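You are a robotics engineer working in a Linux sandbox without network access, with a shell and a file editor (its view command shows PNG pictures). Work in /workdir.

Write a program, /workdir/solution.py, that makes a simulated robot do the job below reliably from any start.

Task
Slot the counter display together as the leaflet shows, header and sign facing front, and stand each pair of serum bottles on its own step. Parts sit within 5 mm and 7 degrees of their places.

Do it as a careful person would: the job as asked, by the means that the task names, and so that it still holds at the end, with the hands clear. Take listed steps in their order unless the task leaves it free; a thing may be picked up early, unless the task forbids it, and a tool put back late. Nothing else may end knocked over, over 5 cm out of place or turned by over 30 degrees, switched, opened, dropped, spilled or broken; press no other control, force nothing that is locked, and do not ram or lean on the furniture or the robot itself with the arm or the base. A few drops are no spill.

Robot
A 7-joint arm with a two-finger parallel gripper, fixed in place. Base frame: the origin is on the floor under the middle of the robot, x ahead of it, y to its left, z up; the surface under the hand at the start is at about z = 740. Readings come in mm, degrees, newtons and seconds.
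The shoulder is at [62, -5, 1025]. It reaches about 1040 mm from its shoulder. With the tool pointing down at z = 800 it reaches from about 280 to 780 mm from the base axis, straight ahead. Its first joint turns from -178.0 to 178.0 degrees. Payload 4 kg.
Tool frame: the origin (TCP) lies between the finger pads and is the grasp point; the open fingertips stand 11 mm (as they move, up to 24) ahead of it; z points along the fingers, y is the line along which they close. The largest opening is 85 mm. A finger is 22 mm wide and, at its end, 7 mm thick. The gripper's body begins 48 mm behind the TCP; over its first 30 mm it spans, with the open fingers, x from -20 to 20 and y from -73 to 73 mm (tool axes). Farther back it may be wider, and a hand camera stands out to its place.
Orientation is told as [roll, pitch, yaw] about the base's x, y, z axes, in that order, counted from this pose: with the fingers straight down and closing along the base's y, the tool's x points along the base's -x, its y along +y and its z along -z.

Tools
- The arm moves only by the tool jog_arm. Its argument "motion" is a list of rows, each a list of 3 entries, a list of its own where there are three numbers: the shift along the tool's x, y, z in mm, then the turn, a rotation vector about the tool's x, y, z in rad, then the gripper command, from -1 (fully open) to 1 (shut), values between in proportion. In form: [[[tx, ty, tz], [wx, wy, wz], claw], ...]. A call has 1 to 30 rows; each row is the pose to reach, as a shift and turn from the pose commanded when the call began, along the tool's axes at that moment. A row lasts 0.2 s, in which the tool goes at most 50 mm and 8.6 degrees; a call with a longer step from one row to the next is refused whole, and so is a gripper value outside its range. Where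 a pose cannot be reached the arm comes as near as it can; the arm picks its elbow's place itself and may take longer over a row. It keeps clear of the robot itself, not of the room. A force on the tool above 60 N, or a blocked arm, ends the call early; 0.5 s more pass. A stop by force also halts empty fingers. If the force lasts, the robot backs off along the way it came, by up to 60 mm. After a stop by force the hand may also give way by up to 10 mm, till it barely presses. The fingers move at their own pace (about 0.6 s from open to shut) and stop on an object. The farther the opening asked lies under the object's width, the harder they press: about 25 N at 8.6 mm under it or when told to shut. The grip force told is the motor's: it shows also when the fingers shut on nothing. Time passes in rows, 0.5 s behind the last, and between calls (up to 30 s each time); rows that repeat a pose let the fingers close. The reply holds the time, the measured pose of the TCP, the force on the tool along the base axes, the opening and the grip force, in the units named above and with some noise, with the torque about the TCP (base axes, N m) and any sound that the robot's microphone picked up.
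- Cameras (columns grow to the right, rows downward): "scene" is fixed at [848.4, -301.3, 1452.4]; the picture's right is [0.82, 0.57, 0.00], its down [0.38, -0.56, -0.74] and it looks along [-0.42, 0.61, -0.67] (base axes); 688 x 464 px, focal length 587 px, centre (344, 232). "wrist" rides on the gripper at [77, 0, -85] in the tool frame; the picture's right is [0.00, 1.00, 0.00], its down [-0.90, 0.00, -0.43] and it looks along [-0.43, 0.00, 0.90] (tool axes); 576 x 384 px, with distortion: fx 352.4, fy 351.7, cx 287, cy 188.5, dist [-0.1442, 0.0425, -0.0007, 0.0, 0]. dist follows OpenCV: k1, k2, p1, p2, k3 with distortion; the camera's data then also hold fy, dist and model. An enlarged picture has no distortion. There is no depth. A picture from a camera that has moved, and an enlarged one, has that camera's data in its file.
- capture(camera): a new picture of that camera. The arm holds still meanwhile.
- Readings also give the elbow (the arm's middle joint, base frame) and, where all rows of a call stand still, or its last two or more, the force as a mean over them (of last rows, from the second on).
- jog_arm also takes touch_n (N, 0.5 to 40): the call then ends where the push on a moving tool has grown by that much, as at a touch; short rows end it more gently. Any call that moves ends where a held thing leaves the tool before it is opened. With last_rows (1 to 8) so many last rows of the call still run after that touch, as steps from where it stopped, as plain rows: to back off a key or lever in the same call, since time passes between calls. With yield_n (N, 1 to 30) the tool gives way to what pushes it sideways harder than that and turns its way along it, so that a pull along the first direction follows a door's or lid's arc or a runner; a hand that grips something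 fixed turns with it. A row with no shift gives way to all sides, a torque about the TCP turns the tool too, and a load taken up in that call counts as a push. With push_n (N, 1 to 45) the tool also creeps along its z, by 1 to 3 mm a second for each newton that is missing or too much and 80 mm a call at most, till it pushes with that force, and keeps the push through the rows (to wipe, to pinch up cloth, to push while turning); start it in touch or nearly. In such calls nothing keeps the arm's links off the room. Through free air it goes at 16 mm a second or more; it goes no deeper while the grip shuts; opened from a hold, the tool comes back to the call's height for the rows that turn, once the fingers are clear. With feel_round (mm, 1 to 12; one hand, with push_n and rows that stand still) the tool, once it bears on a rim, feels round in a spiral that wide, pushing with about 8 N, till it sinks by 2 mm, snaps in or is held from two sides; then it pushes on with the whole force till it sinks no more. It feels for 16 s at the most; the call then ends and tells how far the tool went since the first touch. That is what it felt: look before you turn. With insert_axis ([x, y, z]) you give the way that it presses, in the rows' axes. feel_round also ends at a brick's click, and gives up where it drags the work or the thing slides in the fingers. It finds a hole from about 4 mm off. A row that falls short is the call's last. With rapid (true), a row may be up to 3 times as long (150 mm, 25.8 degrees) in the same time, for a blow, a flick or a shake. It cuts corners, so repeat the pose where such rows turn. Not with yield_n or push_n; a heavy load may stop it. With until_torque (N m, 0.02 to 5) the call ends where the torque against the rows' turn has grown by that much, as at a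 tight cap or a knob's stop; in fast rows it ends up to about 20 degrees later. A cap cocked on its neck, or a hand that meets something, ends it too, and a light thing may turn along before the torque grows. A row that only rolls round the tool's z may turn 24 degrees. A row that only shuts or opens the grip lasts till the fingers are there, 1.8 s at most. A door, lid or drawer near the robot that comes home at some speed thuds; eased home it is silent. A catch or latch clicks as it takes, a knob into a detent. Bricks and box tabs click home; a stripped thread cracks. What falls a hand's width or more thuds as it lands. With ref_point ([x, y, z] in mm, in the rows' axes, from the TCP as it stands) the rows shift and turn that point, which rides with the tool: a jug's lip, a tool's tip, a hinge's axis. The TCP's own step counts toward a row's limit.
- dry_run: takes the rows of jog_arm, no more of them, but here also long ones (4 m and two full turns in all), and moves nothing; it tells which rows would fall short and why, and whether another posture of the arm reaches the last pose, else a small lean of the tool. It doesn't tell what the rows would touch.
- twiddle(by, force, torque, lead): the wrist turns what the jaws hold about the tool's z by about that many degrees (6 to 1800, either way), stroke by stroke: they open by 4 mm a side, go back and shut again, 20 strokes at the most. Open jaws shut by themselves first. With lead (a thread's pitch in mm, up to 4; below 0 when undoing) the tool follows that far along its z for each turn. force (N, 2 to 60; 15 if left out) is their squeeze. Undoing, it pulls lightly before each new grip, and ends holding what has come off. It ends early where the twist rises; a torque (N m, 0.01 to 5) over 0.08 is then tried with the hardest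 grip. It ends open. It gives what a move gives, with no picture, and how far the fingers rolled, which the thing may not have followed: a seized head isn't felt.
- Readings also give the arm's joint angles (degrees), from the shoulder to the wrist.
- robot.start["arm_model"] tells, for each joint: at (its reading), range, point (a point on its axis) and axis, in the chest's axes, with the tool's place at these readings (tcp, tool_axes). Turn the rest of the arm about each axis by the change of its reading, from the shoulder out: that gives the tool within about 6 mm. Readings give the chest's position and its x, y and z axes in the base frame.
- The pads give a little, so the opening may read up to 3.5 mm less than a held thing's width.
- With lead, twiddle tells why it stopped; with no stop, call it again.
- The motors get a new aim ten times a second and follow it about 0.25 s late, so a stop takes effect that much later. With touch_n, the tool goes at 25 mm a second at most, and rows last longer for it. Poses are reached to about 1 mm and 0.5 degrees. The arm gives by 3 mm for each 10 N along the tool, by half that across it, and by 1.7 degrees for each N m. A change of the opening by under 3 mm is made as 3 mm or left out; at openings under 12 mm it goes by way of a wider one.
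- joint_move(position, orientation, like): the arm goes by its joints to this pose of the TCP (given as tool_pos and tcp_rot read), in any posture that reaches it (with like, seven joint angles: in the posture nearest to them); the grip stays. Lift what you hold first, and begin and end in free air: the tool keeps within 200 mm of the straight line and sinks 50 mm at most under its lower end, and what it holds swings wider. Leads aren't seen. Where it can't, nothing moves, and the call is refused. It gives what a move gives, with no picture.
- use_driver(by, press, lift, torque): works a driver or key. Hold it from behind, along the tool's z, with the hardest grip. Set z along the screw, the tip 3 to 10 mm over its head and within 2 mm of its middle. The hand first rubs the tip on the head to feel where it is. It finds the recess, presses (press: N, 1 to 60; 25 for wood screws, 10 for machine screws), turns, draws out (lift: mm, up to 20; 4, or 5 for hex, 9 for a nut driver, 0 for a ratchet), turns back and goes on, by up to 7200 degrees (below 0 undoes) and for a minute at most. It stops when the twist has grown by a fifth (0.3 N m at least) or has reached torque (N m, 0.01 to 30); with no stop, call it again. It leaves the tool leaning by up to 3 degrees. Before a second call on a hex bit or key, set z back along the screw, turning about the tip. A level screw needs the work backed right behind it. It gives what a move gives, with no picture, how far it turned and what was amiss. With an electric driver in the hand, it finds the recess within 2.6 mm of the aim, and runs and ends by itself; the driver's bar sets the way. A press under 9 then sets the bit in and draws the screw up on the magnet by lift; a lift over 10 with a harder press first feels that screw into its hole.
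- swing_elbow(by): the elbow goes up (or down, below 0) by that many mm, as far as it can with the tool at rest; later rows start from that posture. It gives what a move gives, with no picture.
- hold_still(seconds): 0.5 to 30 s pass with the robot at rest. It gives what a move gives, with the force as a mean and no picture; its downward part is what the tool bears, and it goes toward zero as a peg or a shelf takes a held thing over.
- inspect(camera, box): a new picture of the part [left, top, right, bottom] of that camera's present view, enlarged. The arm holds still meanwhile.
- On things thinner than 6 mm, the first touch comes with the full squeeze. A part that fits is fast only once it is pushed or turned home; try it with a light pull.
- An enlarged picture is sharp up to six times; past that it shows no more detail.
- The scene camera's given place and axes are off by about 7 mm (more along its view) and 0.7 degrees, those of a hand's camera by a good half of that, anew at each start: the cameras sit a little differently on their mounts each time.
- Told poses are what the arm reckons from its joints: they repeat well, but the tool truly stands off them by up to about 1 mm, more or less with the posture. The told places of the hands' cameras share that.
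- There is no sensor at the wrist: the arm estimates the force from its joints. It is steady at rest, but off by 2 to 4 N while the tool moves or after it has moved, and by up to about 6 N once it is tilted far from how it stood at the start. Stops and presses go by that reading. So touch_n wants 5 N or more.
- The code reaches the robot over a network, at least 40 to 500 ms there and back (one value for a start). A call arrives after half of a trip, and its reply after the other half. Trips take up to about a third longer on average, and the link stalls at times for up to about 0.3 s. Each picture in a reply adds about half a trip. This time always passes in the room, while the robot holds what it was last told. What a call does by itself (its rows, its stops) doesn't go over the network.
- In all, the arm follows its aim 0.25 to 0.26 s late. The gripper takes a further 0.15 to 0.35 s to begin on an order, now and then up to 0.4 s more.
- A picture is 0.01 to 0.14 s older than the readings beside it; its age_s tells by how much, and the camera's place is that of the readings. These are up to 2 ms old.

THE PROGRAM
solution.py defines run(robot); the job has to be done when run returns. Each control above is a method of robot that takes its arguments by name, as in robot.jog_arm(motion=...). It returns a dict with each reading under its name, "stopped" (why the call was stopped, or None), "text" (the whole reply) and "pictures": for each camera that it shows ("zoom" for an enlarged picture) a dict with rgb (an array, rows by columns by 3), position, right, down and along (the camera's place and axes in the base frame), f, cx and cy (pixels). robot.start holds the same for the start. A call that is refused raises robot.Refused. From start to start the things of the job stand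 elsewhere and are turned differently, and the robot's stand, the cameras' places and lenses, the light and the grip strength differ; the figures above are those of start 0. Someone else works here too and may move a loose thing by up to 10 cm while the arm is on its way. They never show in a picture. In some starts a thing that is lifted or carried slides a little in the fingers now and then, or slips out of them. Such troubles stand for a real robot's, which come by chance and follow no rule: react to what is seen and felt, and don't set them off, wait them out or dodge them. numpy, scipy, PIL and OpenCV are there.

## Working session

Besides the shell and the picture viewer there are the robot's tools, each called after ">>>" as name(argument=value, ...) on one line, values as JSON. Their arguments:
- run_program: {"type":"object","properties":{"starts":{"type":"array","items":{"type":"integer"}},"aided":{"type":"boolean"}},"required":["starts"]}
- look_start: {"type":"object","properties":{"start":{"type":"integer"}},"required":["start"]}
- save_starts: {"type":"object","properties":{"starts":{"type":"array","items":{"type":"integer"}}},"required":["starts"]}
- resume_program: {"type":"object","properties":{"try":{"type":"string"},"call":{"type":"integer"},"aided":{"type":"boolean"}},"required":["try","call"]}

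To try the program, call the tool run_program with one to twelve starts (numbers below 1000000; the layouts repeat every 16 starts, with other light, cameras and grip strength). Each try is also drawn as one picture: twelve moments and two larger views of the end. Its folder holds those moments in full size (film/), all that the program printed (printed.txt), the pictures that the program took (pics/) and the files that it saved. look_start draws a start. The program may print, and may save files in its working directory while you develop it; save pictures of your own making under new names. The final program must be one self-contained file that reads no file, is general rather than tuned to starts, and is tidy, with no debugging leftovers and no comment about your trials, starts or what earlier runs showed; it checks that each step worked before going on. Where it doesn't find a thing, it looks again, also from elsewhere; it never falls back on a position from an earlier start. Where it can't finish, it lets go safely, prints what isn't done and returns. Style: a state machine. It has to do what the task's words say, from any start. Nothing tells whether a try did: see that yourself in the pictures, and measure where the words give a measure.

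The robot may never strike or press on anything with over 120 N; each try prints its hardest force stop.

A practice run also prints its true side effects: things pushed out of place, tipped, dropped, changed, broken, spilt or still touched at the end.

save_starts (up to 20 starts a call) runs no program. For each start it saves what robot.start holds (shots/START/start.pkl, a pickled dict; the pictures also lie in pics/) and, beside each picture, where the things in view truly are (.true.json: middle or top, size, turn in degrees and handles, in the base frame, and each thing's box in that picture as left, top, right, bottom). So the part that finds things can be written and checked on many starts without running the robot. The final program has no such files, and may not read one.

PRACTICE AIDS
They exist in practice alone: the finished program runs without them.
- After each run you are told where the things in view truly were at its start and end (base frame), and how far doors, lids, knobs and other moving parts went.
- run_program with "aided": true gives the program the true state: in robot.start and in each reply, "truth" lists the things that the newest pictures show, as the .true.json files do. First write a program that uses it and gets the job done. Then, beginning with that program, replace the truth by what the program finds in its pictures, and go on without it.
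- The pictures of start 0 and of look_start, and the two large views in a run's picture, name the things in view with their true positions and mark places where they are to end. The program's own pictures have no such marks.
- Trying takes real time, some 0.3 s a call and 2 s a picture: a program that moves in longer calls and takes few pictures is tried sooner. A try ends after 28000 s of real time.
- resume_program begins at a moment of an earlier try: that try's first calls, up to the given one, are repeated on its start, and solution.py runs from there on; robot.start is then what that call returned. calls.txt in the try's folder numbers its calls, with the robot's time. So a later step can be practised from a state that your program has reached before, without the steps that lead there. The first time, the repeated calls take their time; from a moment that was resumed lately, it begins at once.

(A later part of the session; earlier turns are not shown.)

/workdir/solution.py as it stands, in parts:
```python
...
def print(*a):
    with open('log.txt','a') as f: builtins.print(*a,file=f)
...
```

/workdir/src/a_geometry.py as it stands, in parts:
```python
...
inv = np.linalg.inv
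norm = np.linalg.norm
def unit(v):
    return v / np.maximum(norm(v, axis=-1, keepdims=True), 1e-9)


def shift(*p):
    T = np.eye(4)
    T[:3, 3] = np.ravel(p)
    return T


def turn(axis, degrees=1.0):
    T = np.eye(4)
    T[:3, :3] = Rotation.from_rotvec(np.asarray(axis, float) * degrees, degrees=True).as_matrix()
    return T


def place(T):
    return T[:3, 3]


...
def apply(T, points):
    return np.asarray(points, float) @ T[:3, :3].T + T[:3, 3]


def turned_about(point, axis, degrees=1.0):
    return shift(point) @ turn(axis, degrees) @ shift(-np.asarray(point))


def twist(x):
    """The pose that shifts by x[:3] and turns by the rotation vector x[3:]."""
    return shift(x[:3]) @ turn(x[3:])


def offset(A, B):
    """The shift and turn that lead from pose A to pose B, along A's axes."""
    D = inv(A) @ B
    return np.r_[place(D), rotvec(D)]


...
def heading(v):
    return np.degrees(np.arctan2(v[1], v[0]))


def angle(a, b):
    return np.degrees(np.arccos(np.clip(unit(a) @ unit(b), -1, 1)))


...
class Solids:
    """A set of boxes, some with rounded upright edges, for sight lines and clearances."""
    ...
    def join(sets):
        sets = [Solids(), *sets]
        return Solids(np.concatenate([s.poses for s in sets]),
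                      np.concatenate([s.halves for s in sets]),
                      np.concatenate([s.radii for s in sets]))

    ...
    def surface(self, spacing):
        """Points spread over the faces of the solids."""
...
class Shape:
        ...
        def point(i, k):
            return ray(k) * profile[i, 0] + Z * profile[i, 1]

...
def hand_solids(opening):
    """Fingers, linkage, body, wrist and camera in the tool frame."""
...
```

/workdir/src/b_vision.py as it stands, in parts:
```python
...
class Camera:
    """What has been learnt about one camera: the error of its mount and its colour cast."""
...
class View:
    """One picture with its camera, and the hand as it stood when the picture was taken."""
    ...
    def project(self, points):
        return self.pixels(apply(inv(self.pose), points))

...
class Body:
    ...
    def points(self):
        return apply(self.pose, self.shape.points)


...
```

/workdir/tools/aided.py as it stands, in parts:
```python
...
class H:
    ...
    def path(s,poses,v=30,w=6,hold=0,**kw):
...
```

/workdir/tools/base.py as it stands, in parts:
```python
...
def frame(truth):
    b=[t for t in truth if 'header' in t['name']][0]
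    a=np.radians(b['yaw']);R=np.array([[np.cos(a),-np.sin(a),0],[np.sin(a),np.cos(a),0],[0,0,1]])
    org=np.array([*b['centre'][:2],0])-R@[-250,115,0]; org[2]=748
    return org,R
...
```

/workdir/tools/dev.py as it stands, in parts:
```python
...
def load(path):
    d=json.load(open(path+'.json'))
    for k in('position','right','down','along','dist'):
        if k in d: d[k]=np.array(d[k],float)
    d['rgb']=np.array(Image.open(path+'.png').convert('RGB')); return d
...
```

```bash
cd /workdir; cat tools/base.py tools/aided.py tools/vt.py tools/dev.py tools/t1.py; ls runs; ls runs/005_start0/pics | head -50
```

```text
import numpy as np, cv2, pickle, time, os
from scipy.spatial.transform import Rotation as Rot
R0=np.diag([-1.,1.,-1.])
def rmat(rpy): return Rot.from_euler('xyz',rpy,degrees=True).as_matrix()@R0
def rpy(R): return Rot.from_matrix(R@R0).as_euler('xyz',degrees=True)
class Arm:
    def __init__(s,robot):
        s.r=robot; s.last=robot.start; s.p=np.array(s.last['tool_pos'],float); s.R=rmat(s.last['tcp_rot']); s.g=-1
    def go(s,p,R=None,g=None,v=40,w=7,hold=0,**kw):
        p=np.array(p,float); R=s.R if R is None else R
        if g is not None: s.g=g
        while True:
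            d=s.R.T@(p-s.p); rv=Rot.from_matrix(s.R.T@R).as_rotvec()
            n=int(max(1,np.ceil(np.linalg.norm(d)/v),np.ceil(np.degrees(np.linalg.norm(rv))/w)))
            m=min(n,30-hold)
            rows=[[list(d*(i+1)/n),list(rv*(i+1)/n),s.g] for i in range(m)]
            rows+= [rows[-1]]*hold
            s.last=s.r.jog_arm(motion=rows,**kw)
            s.p=s.p+s.R@d*m/n; s.R=s.R@Rot.from_rotvec(rv*m/n).as_matrix()
            if s.last['stopped']:
                print('STOP',s.last['text'])
                s.p=np.array(s.last['tool_pos'],float); s.R=rmat(s.last['tcp_rot']); break
            if m==n: break
        return s.last
def frame(truth):
    b=[t for t in truth if 'header' in t['name']][0]
    a=np.radians(b['yaw']);R=np.array([[np.cos(a),-np.sin(a),0],[np.sin(a),np.cos(a),0],[0,0,1]])
    org=np.array([*b['centre'][:2],0])-R@[-250,115,0]; org[2]=748
    return org,R
CAMP=np.array([77.,0,-85]); 
CAMR=np.array([[0,1,0],[-0.9031,0,-0.4294],[-0.4294,0,0.9031]])  # rows right, down, along in tool
def proj(pic,P):
    P=np.atleast_2d(P)-pic['position']
    x=P@pic['right']/(P@pic['along']); y=P@pic['down']/(P@pic['along'])
    if 'dist' in pic:
        k1,k2,p1,p2,k3=pic['dist']; r2=x*x+y*y; f=1+k1*r2+k2*r2*r2+k3*r2**3
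        x,y=x*f+2*p1*x*y+p2*(r2+2*x*x),y*f+p1*(r2+2*y*y)+2*p2*x*y
    return np.stack([pic['cx']+pic['f']*x,pic['cy']+pic.get('fy',pic['f'])*y],-1)
def zoom_at(robot,pic,P,w,cam='wrist'):
    u,v=proj(pic,P)[0]; H,W=pic['rgb'].shape[:2]; h=w*H/W
    u=np.clip(u,w/2,W-w/2); v=np.clip(v,h/2,H-h/2)
    return robot.inspect(camera=cam,box=[int(u-w/2),int(v-h/2),int(u+w/2),int(v+h/2)])
def view_pose(target,R,dist,up=10):
    """tool position so that the camera sees target at dist, `up` degrees above the picture's middle"""
    a=np.radians(up); d=R@(CAMR[2]*np.cos(a)-CAMR[1]*np.sin(a))
    return np.array(target)-d*dist-R@CAMP
SH=np.array([60,0,1025.]); LW=309.5
def Rx(a): return Rot.from_euler('x',a,degrees=True).as_matrix()
def Ry(a): return Rot.from_euler('y',a,degrees=True).as_matrix()
def Rz(a): return Rot.from_euler('z',a,degrees=True).as_matrix()
def wd(p,R): return np.linalg.norm(p-LW*R[:,2]-SH)
class H:
    def __init__(s,robot):
        s.r=robot; s.last=robot.start; s.g=-1; s.lost=False
    @property
    def p(s): return np.array(s.last['tool_pos'],float)
    @property
    def R(s): return rmat(s.last['tcp_rot'])
    def path(s,poses,v=30,w=6,hold=0,**kw):
        pts=[]; p,R=s.p,s.R
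        for q,Q in poses:
            rv=Rot.from_matrix(R.T@Q).as_rotvec()
            n=int(max(1,np.ceil(np.linalg.norm(q-p)/v),np.ceil(np.degrees(np.linalg.norm(rv))/w)))
            pts+=[(p+(q-p)*i/n,R@Rot.from_rotvec(rv*i/n).as_matrix()) for i in range(1,n+1)]
            p,R=q,Q
        pts+=[pts[-1]]*hold
        while pts:
            ch,pts=pts[:30],pts[30:]; p,R=s.p,s.R
            s.last=s.r.jog_arm(motion=[[list(R.T@(q-p)),list(Rot.from_matrix(R.T@Q).as_rotvec()),s.g] for q,Q in ch],**kw)
            extra=[l for l in s.last['text'].split('\n') if l.split(':')[0] not in KN]
            if extra and 'changed by as much' not in extra[0]: print('   !',s.last['clock'],extra)
            if s.last['stopped']: return False
        return True
    def go(s,p,R=None,**kw): return s.path([(p,s.R if R is None else R)],**kw)
    def settle(s,p,R):
        for i in range(3):
            if np.linalg.norm(s.p-p)<0.25 and np.degrees(Rot.from_matrix(s.R.T@R).magnitude())<0.12: break
            s.go(p,R)
    def grip(s,w):
        s.g=float(np.clip(1-w/42.5,-1,1)); s.go(s.p,s.R,hold=3)
KN={'mean force','clock','tool_pos','tcp_rot','ft_force','wrist_torque','width','grasp_force','joint angles','elbow','chest position','chest axes',"joints allow a turn about the tool's z of"}
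def run(robot):
    tr=robot.start['truth']; org,B=frame(tr); beta=-45
    nom={'header':[(-250,115)],'side':[(-160,-45),(-220,-45)],'sign':[(-315,-40)]}
    e=[]
    for t in tr:
        k=t['name'].split()[-1]
        if k in nom: e.append(min((np.array([*t['centre'][:2],748])-B@[*n,0] for n in nom[k]),key=lambda o:np.linalg.norm(o-org)))
    org=np.mean(e,0); h=H(robot)
    W=lambda *p: org+B@np.array(p,float); Lc=lambda p:B.T@(np.array(p)-org)
    def ori(psi,phi=0,lean=0): return B@Rx(lean)@Ry(phi)@Rz(psi)@R0
    def fit(p,psi,phi=0,D=722):
        for l in np.arange(0,60,0.5):
            if wd(p,ori(psi,phi,l))<D: return l
    def free(p,R,D=715):
        ax=np.cross([0,0,1],SH-p); ax/=np.linalg.norm(ax)
        for l in range(60):
            Q=Rot.from_rotvec(ax*np.radians(l)).as_matrix()@R
            if wd(p,Q)<D: return Q
    def travel(p,R,z=None):
        z=max(p[2],h.p[2]) if z is None else 748+z
        a=np.array([*h.p[:2],max(z,h.p[2])]); b=np.array([*p[:2],max(z,p[2])]); R1=h.R
        y0=(rpy(B.T@R1)[2]+270)%360-270; y1=(rpy(B.T@R)[2]+270)%360-270
        T0=R1@(B@Rz(y0)@R0).T; T1=R@(B@Rz(y1)@R0).T; rv=Rot.from_matrix(T1@T0.T).as_rotvec()
        P=[(q,free(q,R1,max(715,wd(h.p,R1)+1))) for q in np.linspace(h.p,a,4)[1:]]
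        for u in np.linspace(0,1,9)[1:]:
            q=a+(b-a)*u; P.append((q,free(q,Rot.from_rotvec(rv*u).as_matrix()@T0@B@Rz(y0+(y1-y0)*u)@R0)))
        P+=[(q,free(q,R,max(715,wd(p,R)+1))) for q in np.linspace(b,p,4)[1:]]
        ok=h.path(P,v=45,w=8); h.settle(p,R); return ok
    def truth(kind):
        r=robot.capture(camera='scene'); h.last=r if 'tool_pos' in r else h.last
        return [(Lc(t['centre']),t['yaw']-beta,t['tilt']) for t in r['truth'] if t['name'].endswith(kind)]
    def near(kind,p): return min(truth(kind),key=lambda t:np.linalg.norm(t[0]-p))
    def say(n): print(n,h.last['clock'],Lc(h.p).round(1),'F',(B.T@h.last['ft_force']).round(1),'w',h.last['width'],h.last['grasp_force'],'J4',h.last['joint angles'][3])
    def place(name,kind,p,R,off,up,opening):
        travel(p+[0,0,up],R); t=near(kind,Lc(h.p)-off); robot.capture(camera='wrist')
        print('  hover: in-hand error',(t[0]+off-Lc(h.p)).round(1),t[1:])
        h.go(p-[0,0,2],R,v=5,touch_n=6); say('  down'); print('   depth left',round(h.p[2]-p[2],1))
        h.grip(opening); h.go(h.p-h.R[:,2]*45); print('  placed',name,near(kind,Lc(p)-off))
    p=W(0,-30,300); az=np.degrees(np.arctan2(p[1],p[0]-60)); R=free(p,ori(-90))
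    h.last=robot.joint_move(position=list(p),orientation=list(rpy(R)),like=[az,25,0,75,0,70,0]); say('home')
    for sx,tx in((-160,70),(-220,-70)):
        t=near('side',[sx,-45,76]); off=np.array([0,36,28.]); g=W(*(t[0]+off)); d=W(tx,49.3+36,6+104)
        l=max(fit(d+[0,0,45],-90),fit(g+[0,0,60],-90)); R=ori(-90,0,l); print('side lean',l)
        h.grip(30); travel(g-R[:,2]*50,R,230); h.go(g,R,v=15); h.grip(0); say('  grasp'); robot.capture(camera='wrist')
        h.go(g+[0,0,40],R,v=15)
        if tx>0: travel(W(tx,85,6+104+90),free(W(tx,85,200),R),190) if 0 else None
        travel(d+[0,0,80],free(d+[0,0,80],R)); place('side','side',d,R,off,30,25)
    for i in range(3):
        t=min([t for t in truth('step') if t[0][0]>130],key=lambda t:t[0][1]); yaw=(t[1]+90)%180-90
        if wd(W(*t[0])+[0,0,30],ori(-180))>722:
            g=W(*t[0])+B@Rz(yaw)@[-50,0,8]; phi=-25; l=fit(g,-180+yaw,phi); R=B@Rx(l)@Rz(yaw)@Ry(phi)@Rz(-180)@R0; print('fetch lean',l)
            h.grip(62); travel(g-R[:,2]*40,R,200); h.go(g,R,v=15); h.grip(0); say('  grasp'); h.go(g+[0,0,8],R)
            print(near('step',t[0])); d=W(170,-20,23); h.go(d+[0,0,8],R); h.go(d,R,v=5,touch_n=6); h.grip(62); h.go(h.p-R[:,2]*40)
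            t=near('step',[220,-20,15]); yaw=(t[1]+90)%180-90
        off=np.array([0,0,15.]); g=W(*(t[0]+off)); R=ori(-180+yaw)
        h.grip(62); travel(g+[0,0,40],R,200); h.go(g,R,v=15); h.grip(0); say('  grasp'); robot.capture(camera='wrist')
        d=W(0,49.3-61.75+53*i,74+30*i); l=fit(d+[0,0,33],-180,0,731); print('step lean',l); R=ori(-180,0,l)
        travel(d+[0,0,50],free(d+[0,0,50],R),190); place('step','step',d,R,off,33,56)
    best=None
    t=near('header',[-250,115,52])
    for x in range(-40,61,10):
        for phi in range(-15,41,5):
            off=np.array([x,0,76+29*np.sqrt(1-(x/98)**2)-28-52.5]); g=W(*(t[0]+off)); d=W(x,128.3,111+52.5+off[2])
            l1=fit(g+[0,0,10],0,phi,730); l2=fit(d+[0,0,27],0,phi,730)
            c=l2+2*max(0,l1-2)+.1*l1+abs(x)*.005+abs(phi)*.01
            if best is None or c<best[0]: best=(c,x,phi,l1,l2,off,g,d)
    c,x,phi,l1,l2,off,g,d=best; print('header',best[:5])
    R=ori(0,phi,l1); h.grip(30); travel(g-R[:,2]*60,free(g-R[:,2]*60,R),240); h.go(g,R,v=15); h.grip(0); say('  grasp'); robot.capture(camera='wrist')
    h.go(g+[0,0,20],free(g+[0,0,20],R,728),v=5); say('  lifted')
    piv=W(x,128.3,154); hh=off[2]+52.5-20
    def hp(s):
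        for l in np.arange(0,40,.25):
            p=piv+B@Rx(l)@[0,0,hh+s]; R=ori(0,phi,l)
            if wd(p,R)<730: return p,R,l
    p,R,l=hp(30); travel(p,R,260); say('  hover'); print(l,near('header',Lc(p)-off)); robot.capture(camera='wrist')
    h.path([hp(s)[:2] for s in range(26,-25,-4)],v=5,touch_n=6); say('  down'); print(near('header',Lc(p)-off))
    h.grip(20); print(near('header',Lc(p)-off)); q=h.p-h.R[:,2]*70; h.go(q,free(q,h.R)); print('  placed',near('header',Lc(p)-off))
    col={'purple':(-32,142),'yellow':(26,200),'pink':(-90,84)}
    for i,c in((2,'purple'),(1,'yellow'),(0,'pink')):
        for sx,tx in zip(col[c],(-32,32)):
            t=near('bottle',[sx,-125,34]); off=np.array([0,0,30.]); g=W(*(t[0]+off)); d=W(tx,49.3-61.75+53*i,68+30*i+64)
            l=fit(d+[0,0,15],-90); R=ori(-90,0,l); print(c,'lean',l)
            h.grip(45); travel(g+[0,0,40],R,250); h.go(g,R,v=15); h.grip(0); say('  grasp'); robot.capture(camera='wrist')
            travel(d+[0,0,50],free(d+[0,0,50],R),250); place(c,'bottle',d,R,off,15,32)
    t=near('sign',[-315,-40,21]); off=np.array([0,0,29.]); g=W(*(t[0]+off)); R=ori(0)
    h.grip(24); travel(g+[0,0,40],R,270); h.go(g,R,v=15); h.grip(0); say('  grasp'); robot.capture(camera='wrist')
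    d=W(0,-57.8,12+50); travel(W(0,-100,120),R,120); travel(d+[0,0,22],R);place('sign','sign',d,R,off,22,14)
    travel(W(0,-100,300),free(W(0,-100,300),ori(0)))
    for k in('side','step','header','bottle','sign'): print(k,[(t[0].round(1).tolist(),t[1],t[2]) for t in truth(k)])
import sys,json,pickle,time; sys.path.insert(0,'/workdir/src')
from b_vision import *
from PIL import Image
np.set_printoptions(suppress=True,precision=2,linewidth=170)
def toolpose(r):
    T=shift(r['tool_pos']); T[:3,:3]=Rotation.from_euler('xyz',r['tcp_rot'],degrees=True).as_matrix()@np.diag([-1.,1,-1]); return T
def overlay(view,bodies,others=Solids(),s=1,hand=True):
    im=cv2.resize(np.clip(view.image*1.3,0,255).astype(np.uint8),None,fx=s,fy=s,interpolation=cv2.INTER_CUBIC)
    if hand:
        cs,_=cv2.findContours(cv2.resize((~view.clear).astype(np.uint8),None,fx=s,fy=s),cv2.RETR_LIST,cv2.CHAIN_APPROX_NONE); cv2.drawContours(im,cs,-1,(255,0,255),1)
    for b in bodies:
        m=match_edges(b.shape,b.pose,view,Solids.join([others]+[o.solids for o in bodies if o is not b]),1.2)
        if m is None: continue
        ok=(m[4]>.25)&(abs(m[2])<.5+2*m[3])
        for p,o in zip(view.project(m[0]),ok): cv2.circle(im,tuple(np.round(((p+.5)*s-.5)*16).astype(int)),14,(0,255,0) if o else (255,0,0),-1,cv2.LINE_AA,4)
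    return im
def sheet(ims,cols,name='a'):
    w=max(i.shape[1] for i in ims);h=max(i.shape[0] for i in ims); M=Image.new('RGB',(w*cols,h*((len(ims)+cols-1)//cols)))
    for k,i in enumerate(ims): M.paste(Image.fromarray(i),(w*(k%cols),h*(k//cols)))
    M.save(f'/workdir/view/{name}.png')
import sys; sys.path.insert(0,'/workdir/tools')
from base import *
import json
from PIL import Image
def load(path):
    d=json.load(open(path+'.json'))
    for k in('position','right','down','along','dist'):
        if k in d: d[k]=np.array(d[k],float)
    d['rgb']=np.array(Image.open(path+'.png').convert('RGB')); return d
def tool_of(pic):
    C=np.array([pic['right'],pic['down'],pic['along']]); u,_,vt=np.linalg.svd(C.T@CAMR); R=u@vt
    return pic['position']-R@CAMP,R
def corrected(pic,he):
    p,R=tool_of(pic); q=dict(pic); D=R@Rot.from_rotvec(he[3:]).as_matrix()@R.T
    q['position']=pic['position']+R@he[:3]
    for k in('right','down','along'): q[k]=D@pic[k]
    return q
def rect(pic,o,ex,ey,xr,yr,s,grid=10):
    xs=np.arange(xr[0],xr[1],1/s); ys=np.arange(yr[1],yr[0],-1/s)
    X,Y=np.meshgrid(xs,ys); P=o+X.reshape(-1,1)*ex+Y.reshape(-1,1)*ey
    uv=proj(pic,P).astype(np.float32).reshape(*X.shape,2)-0.5
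    im=cv2.remap(pic['rgb'],uv[...,0],uv[...,1],cv2.INTER_CUBIC)
    im=np.clip(im*1.5,0,255).astype(np.uint8)
    if grid:
        ov=im.copy()
        for x in np.arange(np.ceil(xr[0]/grid)*grid,xr[1],grid):
            c=int(round((x-xr[0])*s)); ov[:,min(c,ov.shape[1]-1)]=(255,255,0); cv2.putText(im,f'{x:.0f}',(c+1,10),0,0.33,(255,255,255));cv2.putText(ov,f'{x:.0f}',(c+1,10),0,0.33,(255,255,255))
        for y in np.arange(np.ceil(yr[0]/grid)*grid,yr[1],grid):
            c=int(round((yr[1]-y)*s)); ov[min(c,ov.shape[0]-1)]=(255,255,0); cv2.putText(im,f'{y:.0f}',(1,c-1),0,0.33,(255,255,255));cv2.putText(ov,f'{y:.0f}',(1,c-1),0,0.33,(255,255,255))
        im=(im*0.65+ov*0.35).astype(np.uint8)
    return im
from vt import *
from base import frame
g=np.mgrid[-200:1050:10,-900:900:10].reshape(2,-1).T; spots=np.c_[g,np.full(len(g),748.)]
for s in range(32):
    S=pickle.load(open(f'/workdir/shots/{s}/start.pkl','rb')); T=json.load(open(f'/workdir/shots/{s}/pics/000_scene.true.json'))['things']; org,B=frame(T)
    v=View(S['pictures']['scene'],Camera(),hand_solids(85).at(toolpose(S))); t=time.time()
    f=search(PLINTH,[v],spots,seeds=4)
    print(s,round(time.time()-t,1),[((place(x.pose)-org-B@[0,40,13])[:2].round().tolist(),round(wrap(heading(x.pose[:3,0])+45)),round(x.support,2)) for x in f[:2]])
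002_start1
003_start0
004_start0
005_start0
006_start0
007_start1
007_start10
007_start12
007_start3
007_start4
007_start5
007_start7
007_start9
000_scene.json
000_scene.png
000_wrist.json
000_wrist.png
004_wrist.json
004_wrist.png
005_zoom.json
005_zoom.png
010_wrist.json
010_wrist.png
011_zoom.json
011_zoom.png
012_zoom.json
012_zoom.png
017_wrist.json
017_wrist.png
018_zoom.json
018_zoom.png
019_zoom.json
019_zoom.png
020_zoom.json
020_zoom.png
026_wrist.json
026_wrist.png
027_zoom.json
027_zoom.png
028_zoom.json
028_zoom.png
029_zoom.json
029_zoom.png
031_zoom.json
031_zoom.png
036_wrist.json
036_wrist.png
037_zoom.json
037_zoom.png
038_zoom.json
038_zoom.png
043_wrist.json
043_wrist.png
044_zoom.json
044_zoom.png
051_wrist.json
051_wrist.png
052_zoom.json
052_zoom.png
056_wrist.json
056_wrist.png
057_zoom.json
057_zoom.png
```

View /workdir/start0/pics/000_scene.png

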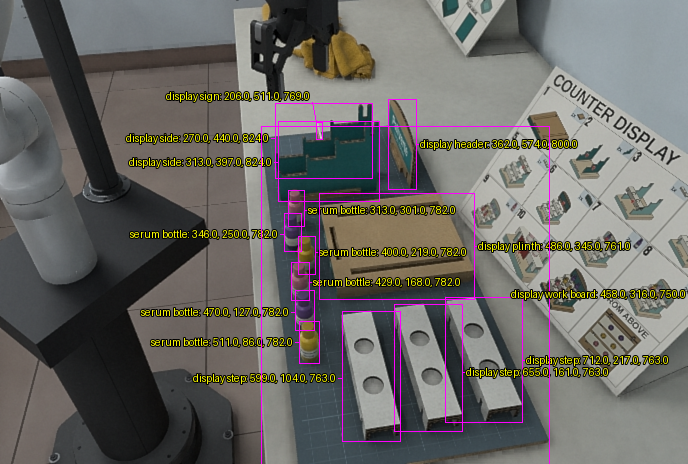

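View /workdir/start0/pics/000_wrist.png

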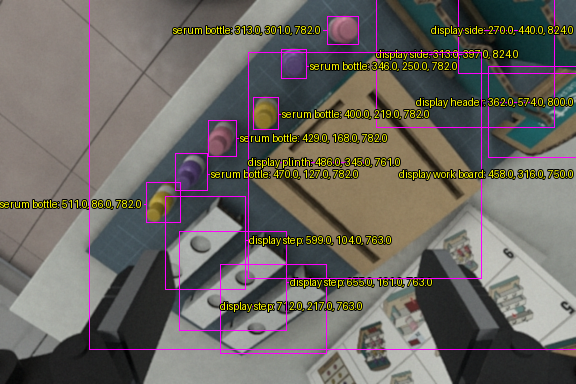

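```bash
cd /workdir/tools; cat > /tmp/q.py <<'E'
import sys; sys.path.insert(0,'/workdir/tools')
from vt import *
from base import frame
for s in list(range(16))+[16,17,18,19]:
    S=pickle.load(open(f'/workdir/shots/{s}/start.pkl','rb')); T=json.load(open(f'/workdir/shots/{s}/pics/000_scene.true.json'))['things']; org,B=frame(T)
    p=S['pictures']['scene']
    print(s,(B.T@(p['position']-org)).round(),(B.T@p['along']).round(2),round(p['f']),p['rgb'].shape[:2],'tcp',(B.T@(S['tool_pos']-org)).round(),S['tcp_rot'],S['chest position'],round(S['pictures']['wrist']['f']))
print(S.keys()); 
for k,v in S['arm_model'].items(): print(k,v)
print(S['joint angles'],S['elbow'])
E
python /tmp/q.py
```

```text
0 [ 713. -160.  704.] [-0.73  0.13 -0.67] 587 (464, 688) tcp [ -1. -99. 334.] [0.0, 0.0, 0.0] [0.0, 0.1, 1024.7] 352
1 [ 668. -361.  689.] [-0.7   0.34 -0.63] 601 (464, 688) tcp [ 251. -309.  271.] [0.0, 0.0, 0.0] [0.1, 0.2, 1024.9] 352
2 [-760. -135.  621.] [ 0.8   0.11 -0.59] 575 (464, 688) tcp [  85. -122.  272.] [0.0, -0.1, -0.1] [0.1, 0.1, 1024.7] 352
3 [ 376. -379.  892.] [-0.43  0.36 -0.83] 587 (464, 688) tcp [-119. -220.  311.] [0.0, 0.1, 0.1] [0.2, 0.0, 1024.8] 352
4 [-640.  -82.  777.] [ 0.66  0.05 -0.75] 505 (464, 688) tcp [ 189. -334.  350.] [0.0, 0.0, -0.1] [-0.0, -0.1, 1024.8] 352
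5 [-687. -427.  601.] [ 0.75  0.39 -0.54] 617 (464, 688) tcp [-150. -148.  322.] [0.0, -0.1, -0.1] [-0.2, 0.0, 1024.8] 352
6 [ 590. -124.  836.] [-0.6   0.05 -0.8 ] 532 (464, 688) tcp [ -56. -139.  298.] [0.0, 0.1, 0.0] [0.1, -0.0, 1024.6] 352
7 [-768. -256.  630.] [ 0.79  0.2  -0.58] 606 (464, 688) tcp [ 265. -262.  300.] [0.0, 0.0, -0.1] [-0.0, -0.1, 1024.8] 352
8 [ 623. -322.  751.] [-0.67  0.27 -0.69] 550 (464, 688) tcp [-297. -326.  351.] [0.0, 0.0, 0.0] [-0.1, 0.1, 1024.8] 352
9 [-563. -460.  780.] [ 0.58  0.4  -0.71] 637 (464, 688) tcp [ 217. -303.  345.] [0.0, -0.1, -0.1] [-0.0, -0.0, 1024.8] 352
10 [ 431. -499.  824.] [-0.44  0.48 -0.76] 637 (464, 688) tcp [ -28. -177.  254.] [0.0, 0.0, 0.0] [-0.0, -0.0, 1024.8] 352
11 [ 661. -295.  720.] [-0.7   0.24 -0.67] 567 (464, 688) tcp [-352. -250.  281.] [0.0, 0.0, 0.0] [0.1, -0.3, 1024.8] 352
12 [ 539. -314.  839.] [-0.56  0.25 -0.79] 572 (464, 688) tcp [-335. -226.  272.] [0.0, 0.0, 0.0] [-0.2, -0.0, 1024.9] 352
13 [-907. -310.  981.] [ 0.68  0.18 -0.71] 637 (464, 688) tcp [-103. -203.  346.] [0.0, 0.0, 0.0] [-0.1, -0.1, 1024.7] 352
14 [-576. -173.  854.] [ 0.58  0.09 -0.81] 536 (464, 688) tcp [-105. -305.  338.] [-0.1, 0.0, 0.1] [-0.1, -0.0, 1024.8] 352
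15 [ 662. -425. 1165.] [-0.5   0.28 -0.82] 637 (464, 688) tcp [-228. -143.  310.] [0.0, 0.0, 0.0] [-0.0, -0.1, 1024.7] 352
16 [602. -76. 840.] [-0.6   0.02 -0.8 ] 536 (464, 688) tcp [ 243. -233.  290.] [0.1, -0.2, 0.1] [0.0, 0.1, 1024.7] 352
17 [-658. -379.  709.] [ 0.68  0.33 -0.66] 614 (464, 688) tcp [ 101. -212.  290.] [0.0, 0.0, 0.0] [-0.0, -0.2, 1024.7] 352
18 [ 381. -552.  796.] [-0.41  0.55 -0.73] 637 (464, 688) tcp [-88. -12. 255.] [0.1, 0.0, 0.1] [0.1, 0.0, 1024.9] 352
19 [-508. -153.  887.] [ 0.5   0.12 -0.86] 528 (464, 688) tcp [ 227. -201.  312.] [0.0, 0.0, -0.1] [0.0, 0.2, 1024.9] 352
dict_keys(['stopped', 'text', 'clock', 'tool_pos', 'tcp_rot', 'ft_force', 'wrist_torque', 'width', 'grasp_force', 'joint angles', 'elbow', 'chest position', 'chest axes', 'pictures', 'arm_model'])
at [3.36, 19.19, -32.66, 83.83, 10.4, 79.97, 143.55]
range [[-175.0, 175.0], [-126.0, 126.0], [-175.0, 175.0], [2.0, 145.0], [-175.0, 175.0], [-117.0, 117.0], [-175.0, 175.0]]
point [[60.0, 0.0, -128.4], [60.3, -5.4, 0.0], [129.7, -7.7, 198.7], [195.2, 1.5, 398.5], [357.0, 128.4, 363.4], [440.9, 190.4, 345.1], [440.8, 190.5, 177.6]]
axis [[0.0, 0.0, 1.0], [-0.0585, 0.9983, 0.0], [-0.3282, -0.0192, -0.9444], [-0.558, 0.8106, 0.1774], [-0.793, -0.5839, 0.1736], [-0.593, 0.8052, -0.0003], [-0.0006, 0.0, 1.0]]
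slides [False, False, False, False, False, False, False]
tcp [440.9, 190.5, 35.5]
tool_axes [[-1.0, 0.0014, -0.0006], [0.0014, 1.0, 0.0], [0.0006, 0.0, -1.0]]
[3.4, 19.2, -32.7, 83.8, 10.4, 80.0, 143.5] [195.0, 2.0, 1422.9]
```

```bash
cd /workdir; cat > src/c_arm.py <<'E'
from b_vision import *


# ------------------------------------------------------------------ the arm

DOWN = np.diag([-1.0, 1.0, -1.0, 1.0])      # the tool's axes at a reading of [0, 0, 0]
ROW_SHIFT, ROW_TURN = 40.0, 7.5             # the longest rows in free air


class Arm:
    """Moves the tool through poses and keeps the latest readings."""

    def __init__(self, robot):
        self.robot, self.reading = robot, robot.start
        self.claw = -1.0
        model = robot.start["arm_model"]
        joints = np.array(model["point"], float)
        self.shoulder = np.r_[joints[0, :2], joints[1, 2]] + robot.start["chest position"]
        self.upper, self.fore = norm(joints[3] - joints[1]), norm(joints[5] - joints[3])
        self.hand_length = norm(model["tcp"] - joints[5])
        self.span = self.upper + self.fore - 7

    @property
    def pose(self):
        T = shift(self.reading["tool_pos"])
        T[:3, :3] = Rotation.from_euler("xyz", self.reading["tcp_rot"], degrees=True).as_matrix()
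        return T @ DOWN

    @property
    def width(self):
        return float(self.reading["width"])

    @property
    def solids(self):
        """The hand, the forearm and the upper arm as they stand."""
        elbow = np.array(self.reading["elbow"], float)
        links = [hand_solids(self.width).at(self.pose)]
        for end in (self.shoulder, self.wrist(self.pose)):
            axis = np.cross(Z, end - elbow)
            link = shift((elbow + end) / 2) @ turn(unit(axis), angle(Z, end - elbow))
            links.append(Solids(link, (55, 55, norm(end - elbow) / 2 + 40), 55))
        return Solids.join(links)

    def wrist(self, T):
        return place(T) - T[:3, 2] * self.hand_length

    def stretch(self, T):
        return norm(self.wrist(T) - self.shoulder)

    def outward(self, point):
        return unit((point - self.shoulder) * [1, 1, 0])

    def roll(self, T):
        """The last joint's angle from 0 to 360; it can't pass from one end to the other."""
        level = np.cross(self.outward(self.wrist(T)), T[:3, 2])
        return heading([T[:3, 1] @ level, T[:3, 0] @ level]) % 360

    def at_ease(self, T):
        """Whether the elbow and the wrist keep well within their ranges at a pose."""
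        ray = self.wrist(T) - self.shoulder
        distance = norm(ray)
        if not 0.42 * self.span < distance <= self.span + 1:
            return False
        inner = np.arccos((distance ** 2 + self.fore ** 2 - self.upper ** 2) / (2 * distance * self.fore))
        forearm = turn(unit(np.cross(Z, ray)), np.degrees(inner))[:3, :3] @ ray
        return 20 < angle(forearm, T[:3, 2]) < 113 and 22 < self.roll(T) < 338

    def lean(self, T, pivot=None, axis=None, slack=0.0):
        """Leans a pose about an axis till it is within reach; returns it and the angle."""
        pivot = place(T) if pivot is None else pivot
        toward = np.cross(self.outward(place(T)), Z)
        axis = toward if axis is None else axis * (1 if axis @ toward > 0 else -1)
        angles = np.arange(0, 70, 0.25)
        turns = Rotation.from_rotvec(angles[:, None] * axis, degrees=True)
        within = norm(turns.apply(self.wrist(T) - pivot) + pivot - self.shoulder, axis=1) <= self.span - slack
        if not within.any():
            return T, np.inf
        return turned_about(pivot, axis, angles[within.argmax()]) @ T, angles[within.argmax()]

    def sweep(self, start, end, corners):
        """Poses along a line of corners that turn from start to end without winding the wrist up."""
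        corners = np.array([place(start), *corners, place(end)])
        run = np.r_[0, np.cumsum(norm(np.diff(corners, axis=0), axis=1) + 1e-6)]
        rolls = self.roll(start), self.roll(end)
        count = int(max(run[-1] / 20, abs(rolls[1] - rolls[0]) / 6, angle(start[:3, 2], end[:3, 2]) / 4)) + 1
        poses = []
        for way in np.linspace(0, run[-1], count + 1)[1:-1]:
            share = np.interp(way, run[[1, -2]] * 0.8 + run[[0, -1]] * 0.2, (0, 1))
            T = shift([np.interp(way, run, c) for c in corners.T])
            z = unit(start[:3, 2] * (1 - share) + end[:3, 2] * share)
            y = unit(np.cross(self.outward(place(T) - z * self.hand_length), z))
            T[:3, :3] = np.array([np.cross(y, z), y, z]).T
            T = T @ turn(Z, np.interp(share, (0, 1), rolls))
            ends = min(way, run[-1] - way)
            poses.append(self.lean(T, slack=min(ends / 8, 8))[0])
        return poses + [end]

    def follow(self, poses, speed=1.0, rest=0, **options):
        """Moves through the poses at a share of the full speed; False if the arm was stopped."""
        poses = [self.pose, *poses]
        changes = np.array([offset(a, b) for a, b in zip(poses, poses[1:])])
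        spans = np.maximum(norm(changes[:, :3], axis=1) / ROW_SHIFT, norm(changes[:, 3:], axis=1) / ROW_TURN)
        clock = np.r_[0, np.cumsum(spans / speed + 1e-6)]
        rows = []
        for moment in np.linspace(0, clock[-1], int(clock[-1]) + 2)[1:]:
            k = min(np.searchsorted(clock, moment), len(changes)) - 1
            rows.append(poses[k] @ twist(changes[k] * (moment - clock[k]) / (clock[k + 1] - clock[k])))
        rows += rows[-1:] * rest
        for first in range(0, len(rows), 30):
            steps = [offset(self.pose, T) for T in rows[first:first + 30]]
            motion = [[s[:3].tolist(), np.radians(s[3:]).tolist(), self.claw] for s in steps]
            self.reading = self.robot.jog_arm(motion=motion, **options)
            if self.reading["stopped"]:
                return False
        return True

    def settle(self, T):
        """Takes up what a move fell short of its end."""
        for _ in range(3):
            miss = offset(self.pose, T)
            if norm(miss[:3]) < 0.25 and norm(miss[3:]) < 0.15 or not self.follow([T], 0.3):
                break

    def grip(self, opening):
        self.claw = float(np.clip(1 - opening / 42.5, -1, 1))
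        self.follow([self.pose], rest=3)


class Eyes:
    """Takes pictures with both cameras."""

    def __init__(self, arm):
        self.arm = arm
        self.cameras = {"scene": Camera(), "wrist": Camera()}
        self.first = {name: self.view(name, name) for name in self.cameras}
        self.mount = inv(arm.pose) @ self.first["wrist"].told

    def view(self, camera, key):
        return View(self.arm.reading["pictures"][key], self.cameras[camera], self.arm.solids)

    def look(self, camera):
        self.arm.reading = self.arm.robot.capture(camera=camera)
        return self.view(camera, camera)

    def zoom(self, points):
        """An enlarged picture from the scene camera round these points."""
        whole = self.first["scene"]
        size = np.array([whole.width, whole.height])
        at = whole.project(points)
        half = size / 2 * np.clip(((np.ptp(at, axis=0) + 16) / size).max(), 1 / 6, 0.9)
        middle = np.clip((at.min(0) + at.max(0)) / 2, half, size - half)
        box = [int(round(edge)) for edge in (*(middle - half), *(middle + half))]
        self.arm.reading = self.arm.robot.inspect(camera="scene", box=box)
        return self.view("scene", "zoom")

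    def facing(self, point, attitude, distance):
        """The tool's pose, turned like attitude, from which its camera looks at a point."""
        T = attitude.copy()
        sight = (T @ self.mount @ turn(X, 8))[:3, 2]
        T[:3, 3] = point - sight * distance - T[:3, :3] @ place(self.mount)
        return T
E
cat > tools/build.py <<'E'
import sys,re
parts=['src/a_geometry.py','src/b_vision.py','src/c_arm.py']+sys.argv[1:]
out=''
for p in parts:
    s=open('/workdir/'+p).read()
    s=re.sub(r'\Afrom [a-z]_\w+ import \*\n\n\n','',s)
    out+=(s if not out else '\n\n'+s)
open('/workdir/solution.py','w').write(out)
E
cat > tools/collect.py <<'E'
import pickle, time
def run(robot):
    arm=Arm(robot); eyes=Eyes(arm); rec=[]
    def keep(tag):
        r=arm.reading; rec.append((tag,{k:v for k,v in r.items()}))
    keep('start')
    tr=robot.start['truth']; pl=[t for t in tr if 'plinth' in t['name']][0]
    F=shift(pl['centre'][0],pl['centre'][1],748)@turn(Z,-45)
    def go(T):
        T=arm.lean(T,slack=10)[0]; h=max(place(T)[2],place(arm.pose)[2])
        ok=arm.follow(arm.sweep(arm.pose,T,[np.r_[place(arm.pose)[:2],h],np.r_[place(T)[:2],h]]))
        print(ok,arm.at_ease(T),round(arm.roll(T)),offset(arm.pose,T).round(1).tolist(),arm.reading['joint angles'],file=open('log.txt','a'))
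    for x,y,yaw,lean,side,d in ((-270,-30,0,25,0,340),(-20,-30,0,20,15,400),(-200,-10,-90,48,0,380),(0,-20,-90,15,0,380),(230,-20,-90,45,0,400),(200,-20,-180,20,-10,380),(-70,-20,-180,25,0,400)):
        go(eyes.facing(apply(F,(x,y,20)),F@turn(X,lean)@turn(Y,side)@turn(Z,yaw)@DOWN,d))
        eyes.look('wrist'); keep('wrist')
    go(F@shift(0,-200,300)@turn(X,80-10)@turn(Z,-90)@DOWN)
    eyes.look('wrist'); keep('leaflet')
    arm.reading=robot.inspect(camera='wrist',box=[96,20,480,276]); keep('leaflet zoom')
    go(F@shift(0,-200,300)@turn(Z,-90+hash(round(pl['centre'][0]))%3*45)@DOWN)
    eyes.look('scene'); keep('scene')
    for x in (-200,200):
        eyes.zoom(apply(F,Solids.box((x-190,x+190),(-200,120),(0,100)).surface(400))); keep('zoom')
    eyes.zoom(hand_solids(85).at(arm.pose).surface(100)); keep('hand')
    pickle.dump(rec,open('rec.pkl','wb'))
E
python tools/build.py tools/collect.py && cat > /tmp/q.py <<'E'
import sys; sys.path.insert(0,'/workdir'); import pickle
from solution import *
S=pickle.load(open('/workdir/shots/0/start.pkl','rb'))
class R: start=S
a=Arm(R); print(a.span,a.hand_length,a.shoulder,a.roll(a.pose),S['joint angles'],a.at_ease(a.pose))
T=a.pose@turn(Z,100); print(a.roll(T)); P=a.sweep(a.pose,T@shift(30,0,0),[place(T)+[0,0,40],place(T)+[0,0,40]]); print([round(a.roll(p)) for p in P]); print(a.lean(shift(700,300,800)@DOWN))
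e=Eyes(a); print(e.mount.round(2)); print(e.facing(np.array([500,0,750.]),DOWN,300).round(1))
E
python /tmp/q.py
```

```text
728.190290308057 309.50003231017604 [6.0000e+01 1.0000e-01 1.0247e+03] 37.04648502807153 [21.8, 14.6, -20.1, 83.9, 5.0, 82.3, 138.1] True
137.04648502807152
[37, 37, 37, 37, 37, 37, 54, 83, 111, 140, 140, 140, 140, 140, 140, 140, 140, 140]
(array([[ -1.,   0.,   0., 700.],
       [  0.,   1.,   0., 300.],
       [  0.,   0.,  -1., 800.],
       [  0.,   0.,   0.,   1.]]), np.float64(0.0))
[[ -0.    -0.9   -0.43  77.2 ]
 [  1.    -0.    -0.     1.2 ]
 [  0.    -0.43   0.9  -83.6 ]
 [  0.     0.     0.     1.  ]]
[[ -1.    0.    0.  487.3]
 [  0.    1.    0.   -1. ]
 [  0.    0.   -1.  952.6]
 [  0.    0.    0.    1. ]]
```

```bash
cd /workdir; python - <<'E'
s=open('src/c_arm.py').read()
a=s.index('    def sweep('); b=s.index('    def follow(')
s=s[:a]+'''    def sweep(self, start, end, corners):
        """Poses by way of corners that turn from start to end without winding the wrist up."""
        knots = np.array([place(start), *corners, place(end)])
        shares = np.r_[0, np.linspace(0, 1, len(corners)), 1]
        rolls = self.roll(start), self.roll(end)
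        turning = max(abs(rolls[1] - rolls[0]) / 7, angle(start[:3, 2], end[:3, 2]) / 5)
        counts = np.maximum(norm(np.diff(knots, axis=0), axis=1) / 15, np.diff(shares) * turning)
        marks = np.r_[0, np.cumsum(counts + 1e-6)]
        poses = []
        for mark in np.linspace(0, marks[-1], int(marks[-1]) + 2)[1:-1]:
            share = np.interp(mark, marks, shares)
            T = shift([np.interp(mark, marks, knot) for knot in knots.T])
            z = unit(start[:3, 2] * (1 - share) + end[:3, 2] * share)
            y = unit(np.cross(self.outward(place(T) - z * self.hand_length), z))
            T[:3, :3] = np.array([np.cross(y, z), y, z]).T
            T = T @ turn(Z, np.interp(share, (0, 1), rolls))
            poses.append(self.lean(T, slack=min(mark, marks[-1] - mark, 6))[0])
        return poses + [end]

'''+s[b:]
open('src/c_arm.py','w').write(s)
E
python tools/build.py tools/collect.py && python /tmp/q.py | sed -n 3p
```

```text
[37, 37, 39, 46, 53, 60, 67, 74, 80, 87, 94, 101, 108, 115, 122, 129, 136, 140, 140, 140, 140]
```

>>> run_program(starts=[0,19,10,13], aided=true)

```text
start 0: the program crashed; ended at 3 s after 2 calls; force stops 0; side effects: none; picture: runs/009_start0/film.png
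truly, at the start (base frame, mm): display side middle [313.0, 397.0, 824.0], turned -45.0 degrees; display side middle [270.0, 440.0, 824.0], turned -45.0 degrees; display step middle [712.0, 217.0, 763.0], turned -45.0 degrees; serum bottle middle [429.0, 168.0, 782.0], turned -20.0 degrees; serum bottle middle [313.0, 301.0, 782.0], turned -23.0 degrees; display step middle [655.0, 161.0, 763.0], turned -45.0 degrees; serum bottle middle [511.0, 86.0, 782.0], turned 30.0 degrees; serum bottle middle [400.0, 219.0, 782.0], turned -45.0 degrees; display step middle [599.0, 104.0, 763.0], turned -45.0 degrees; serum bottle middle [346.0, 250.0, 782.0], turned -70.0 degrees; serum bottle middle [470.0, 127.0, 782.0], turned 5.0 degrees; display header middle [362.0, 574.0, 800.0], turned -45.0 degrees; display sign middle [206.0, 511.0, 769.0], turned -45.0 degrees; display plinth middle [486.0, 345.0, 761.0], turned -45.0 degrees; display work board middle [458.0, 316.0, 750.0], turned -45.0 degrees
truly, at the end (base frame, mm): display side middle [313.0, 397.0, 824.0], turned -45.0 degrees; display side middle [270.0, 440.0, 824.0], turned -45.0 degrees; display step middle [712.0, 217.0, 763.0], turned -45.0 degrees; serum bottle middle [429.0, 168.0, 782.0], turned -20.0 degrees; serum bottle middle [313.0, 301.0, 782.0], turned -23.0 degrees; display step middle [655.0, 161.0, 763.0], turned -45.0 degrees; serum bottle middle [511.0, 86.0, 782.0], turned 30.0 degrees; serum bottle middle [400.0, 219.0, 782.0], turned -45.0 degrees; display step middle [599.0, 104.0, 763.0], turned -45.0 degrees; serum bottle middle [346.0, 250.0, 782.0], turned -70.0 degrees; serum bottle middle [470.0, 127.0, 782.0], turned 5.0 degrees; display header middle [362.0, 574.0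, 800.0], turned -45.0 degrees; display sign middle [206.0, 511.0, 769.0], turned -45.0 degrees; display work board middle [458.0, 316.0, 750.0], turned -45.0 degrees; display plinth middle [486.0, 345.0, 761.0], turned -45.0 degrees
Traceback (most recent call last):
  File "solution.py", line 882, in run
    eyes.look('wrist'); keep('wrist')
    ~~~~~~~~~^^^^^^^^^
  File "solution.py", line 847, in look
    return self.view(camera, camera)
           ~~~~~~~~~^^^^^^^^^^^^^^^^
  File "solution.py", line 843, in view
    return View(self.arm.reading["pictures"][key], self.cameras[camera], self.arm.solids)
                                                                         ^^^^^^^^^^^^^^^
  File "solution.py", line 739, in solids
    elbow = np.array(self.reading["elbow"], float)
                     ~~~~~~~~~~~~^^^^^^^^^
KeyError: 'elbow'

start 19: the program crashed; ended at 4 s after 2 calls; force stops 0; side effects: none; picture: runs/009_start19/film.png
truly, at the start (base frame, mm): display side middle [277.0, 574.0, 824.0], turned -45.0 degrees; display side middle [235.0, 617.0, 824.0], turned -45.0 degrees; display step middle [677.0, 394.0, 763.0], turned -45.0 degrees; serum bottle middle [393.0, 345.0, 782.0], turned -20.0 degrees; serum bottle middle [252.0, 500.0, 782.0], turned -98.0 degrees; display step middle [620.0, 337.0, 763.0], turned -45.0 degrees; serum bottle middle [475.0, 263.0, 782.0], turned 30.0 degrees; serum bottle middle [358.0, 399.0, 782.0], turned 75.0 degrees; display step middle [564.0, 281.0, 763.0], turned -45.0 degrees; serum bottle middle [311.0, 427.0, 782.0], turned -70.0 degrees; serum bottle middle [434.0, 304.0, 782.0], turned 5.0 degrees; display header middle [327.0, 751.0, 800.0], turned -45.0 degrees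; display sign middle [171.0, 687.0, 769.0], turned -45.0 degrees; display work board middle [422.0, 493.0, 750.0], turned -45.0 degrees; display plinth middle [451.0, 522.0, 761.0], turned -45.0 degrees
truly, at the end (base frame, mm): display side middle [277.0, 574.0, 824.0], turned -45.0 degrees; display side middle [235.0, 617.0, 824.0], turned -45.0 degrees; display step middle [677.0, 394.0, 763.0], turned -45.0 degrees; serum bottle middle [393.0, 345.0, 782.0], turned -20.0 degrees; serum bottle middle [252.0, 500.0, 782.0], turned -98.0 degrees; display step middle [620.0, 337.0, 763.0], turned -45.0 degrees; serum bottle middle [475.0, 263.0, 782.0], turned 30.0 degrees; serum bottle middle [358.0, 399.0, 782.0], turned 75.0 degrees; display step middle [564.0, 281.0, 763.0], turned -45.0 degrees; serum bottle middle [311.0, 427.0, 782.0], turned -70.0 degrees; serum bottle middle [434.0, 304.0, 782.0], turned 5.0 degrees; display header middle [327.0, 751.0, 800.0], turned -45.0 degrees; display sign middle [171.0, 687.0, 769.0], turned -45.0 degrees; display work board middle [422.0, 493.0, 750.0], turned -45.0 degrees; display plinth middle [451.0, 522.0, 761.0], turned -45.0 degrees
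Traceback (most recent call last):
  File "solution.py", line 882, in run
    eyes.look('wrist'); keep('wrist')
    ~~~~~~~~~^^^^^^^^^
  File "solution.py", line 847, in look
    return self.view(camera, camera)
           ~~~~~~~~~^^^^^^^^^^^^^^^^
  File "solution.py", line 843, in view
    return View(self.arm.reading["pictures"][key], self.cameras[camera], self.arm.solids)
                                                                         ^^^^^^^^^^^^^^^
  File "solution.py", line 739, in solids
    elbow = np.array(self.reading["elbow"], float)
                     ~~~~~~~~~~~~^^^^^^^^^
KeyError: 'elbow'

start 10: the program crashed; ended at 2 s after 2 calls; force stops 0; side effects: none; picture: runs/009_start10/film.png
truly, at the start (base frame, mm): display side middle [454.0, 468.0, 824.0], turned -45.0 degrees; display side middle [412.0, 511.0, 824.0], turned -45.0 degrees; display step middle [853.0, 288.0, 763.0], turned -45.0 degrees; serum bottle middle [570.0, 239.0, 782.0], turned -20.0 degrees; serum bottle middle [436.0, 355.0, 782.0], turned 142.0 degrees; display step middle [797.0, 231.0, 763.0], turned -45.0 degrees; serum bottle middle [652.0, 157.0, 782.0], turned 30.0 degrees; serum bottle middle [529.0, 280.0, 782.0], turned -45.0 degrees; display step middle [740.0, 175.0, 763.0], turned -45.0 degrees; serum bottle middle [488.0, 321.0, 782.0], turned -70.0 degrees; serum bottle middle [611.0, 198.0, 782.0], turned 5.0 degrees; display header middle [503.0, 645.0, 800.0], turned -45.0 degrees; display sign middle [348.0, 581.0, 769.0], turned -45.0 degrees; display work board middle [599.0, 387.0, 750.0], turned -45.0 degrees; display plinth middle [628.0, 416.0, 761.0], turned -45.0 degrees
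truly, at the end (base frame, mm): display side middle [454.0, 468.0, 824.0], turned -45.0 degrees; display side middle [412.0, 511.0, 824.0], turned -45.0 degrees; display step middle [853.0, 288.0, 763.0], turned -45.0 degrees; serum bottle middle [570.0, 239.0, 782.0], turned -20.0 degrees; serum bottle middle [436.0, 355.0, 782.0], turned 142.0 degrees; display step middle [797.0, 231.0, 763.0], turned -45.0 degrees; serum bottle middle [652.0, 157.0, 782.0], turned 30.0 degrees; serum bottle middle [529.0, 280.0, 782.0], turned -45.0 degrees; display step middle [740.0, 175.0, 763.0], turned -45.0 degrees; serum bottle middle [488.0, 321.0, 782.0], turned -70.0 degrees; serum bottle middle [611.0, 198.0, 782.0], turned 5.0 degrees; display header middle [503.0, 645.0, 800.0], turned -45.0 degrees; display sign middle [348.0, 581.0, 769.0], turned -45.0 degrees; display work board middle [599.0, 387.0, 750.0], turned -45.0 degrees; display plinth middle [628.0, 416.0, 761.0], turned -45.0 degrees
Traceback (most recent call last):
  File "solution.py", line 882, in run
    eyes.look('wrist'); keep('wrist')
    ~~~~~~~~~^^^^^^^^^
  File "solution.py", line 847, in look
    return self.view(camera, camera)
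           ~~~~~~~~~^^^^^^^^^^^^^^^^
  File "solution.py", line 843, in view
    return View(self.arm.reading["pictures"][key], self.cameras[camera], self.arm.solids)
                                                                         ^^^^^^^^^^^^^^^
  File "solution.py", line 739, in solids
    elbow = np.array(self.reading["elbow"], float)
                     ~~~~~~~~~~~~^^^^^^^^^
KeyError: 'elbow'

start 13: the program crashed; ended at 4 s after 2 calls; force stops 0; side effects: none; picture: runs/009_start13/film.png
truly, at the start (base frame, mm): display side middle [206.0, 503.0, 824.0], turned -45.0 degrees; display side middle [164.0, 546.0, 824.0], turned -45.0 degrees; display step middle [606.0, 323.0, 763.0], turned -45.0 degrees; serum bottle middle [341.0, 281.0, 782.0], turned 108.0 degrees; serum bottle middle [199.0, 397.0, 782.0], turned -95.0 degrees; display step middle [549.0, 267.0, 763.0], turned -45.0 degrees; serum bottle middle [404.0, 192.0, 782.0], turned 30.0 degrees; serum bottle middle [282.0, 330.0, 782.0], turned -7.0 degrees; display step middle [493.0, 210.0, 763.0], turned -45.0 degrees; serum bottle middle [248.0, 375.0, 782.0], turned 91.0 degrees; serum bottle middle [363.0, 233.0, 782.0], turned 5.0 degrees; display header middle [256.0, 680.0, 800.0], turned -45.0 degrees; display sign middle [100.0, 617.0, 769.0], turned -45.0 degrees; display work board middle [351.0, 422.0, 750.0], turned -45.0 degrees; display plinth middle [380.0, 451.0, 761.0], turned -45.0 degrees
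truly, at the end (base frame, mm): display side middle [206.0, 503.0, 824.0], turned -45.0 degrees; display side middle [164.0, 546.0, 824.0], turned -45.0 degrees; display step middle [606.0, 323.0, 763.0], turned -45.0 degrees; serum bottle middle [199.0, 397.0, 782.0], turned -95.0 degrees; display step middle [549.0, 267.0, 763.0], turned -45.0 degrees; serum bottle middle [282.0, 330.0, 782.0], turned -7.0 degrees; display step middle [493.0, 210.0, 763.0], turned -45.0 degrees; serum bottle middle [248.0, 375.0, 782.0], turned 91.0 degrees; display header middle [256.0, 680.0, 800.0], turned -45.0 degrees; display sign middle [100.0, 617.0, 769.0], turned -45.0 degrees; display work board middle [351.0, 422.0, 750.0], turned -45.0 degrees; display plinth middle [380.0, 451.0, 761.0], turned -45.0 degrees
Traceback (most recent call last):
  File "solution.py", line 882, in run
    eyes.look('wrist'); keep('wrist')
    ~~~~~~~~~^^^^^^^^^
  File "solution.py", line 847, in look
    return self.view(camera, camera)
           ~~~~~~~~~^^^^^^^^^^^^^^^^
  File "solution.py", line 843, in view
    return View(self.arm.reading["pictures"][key], self.cameras[camera], self.arm.solids)
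                                                                         ^^^^^^^^^^^^^^^
  File "solution.py", line 739, in solids
    elbow = np.array(self.reading["elbow"], float)
                     ~~~~~~~~~~~~^^^^^^^^^
KeyError: 'elbow'
```

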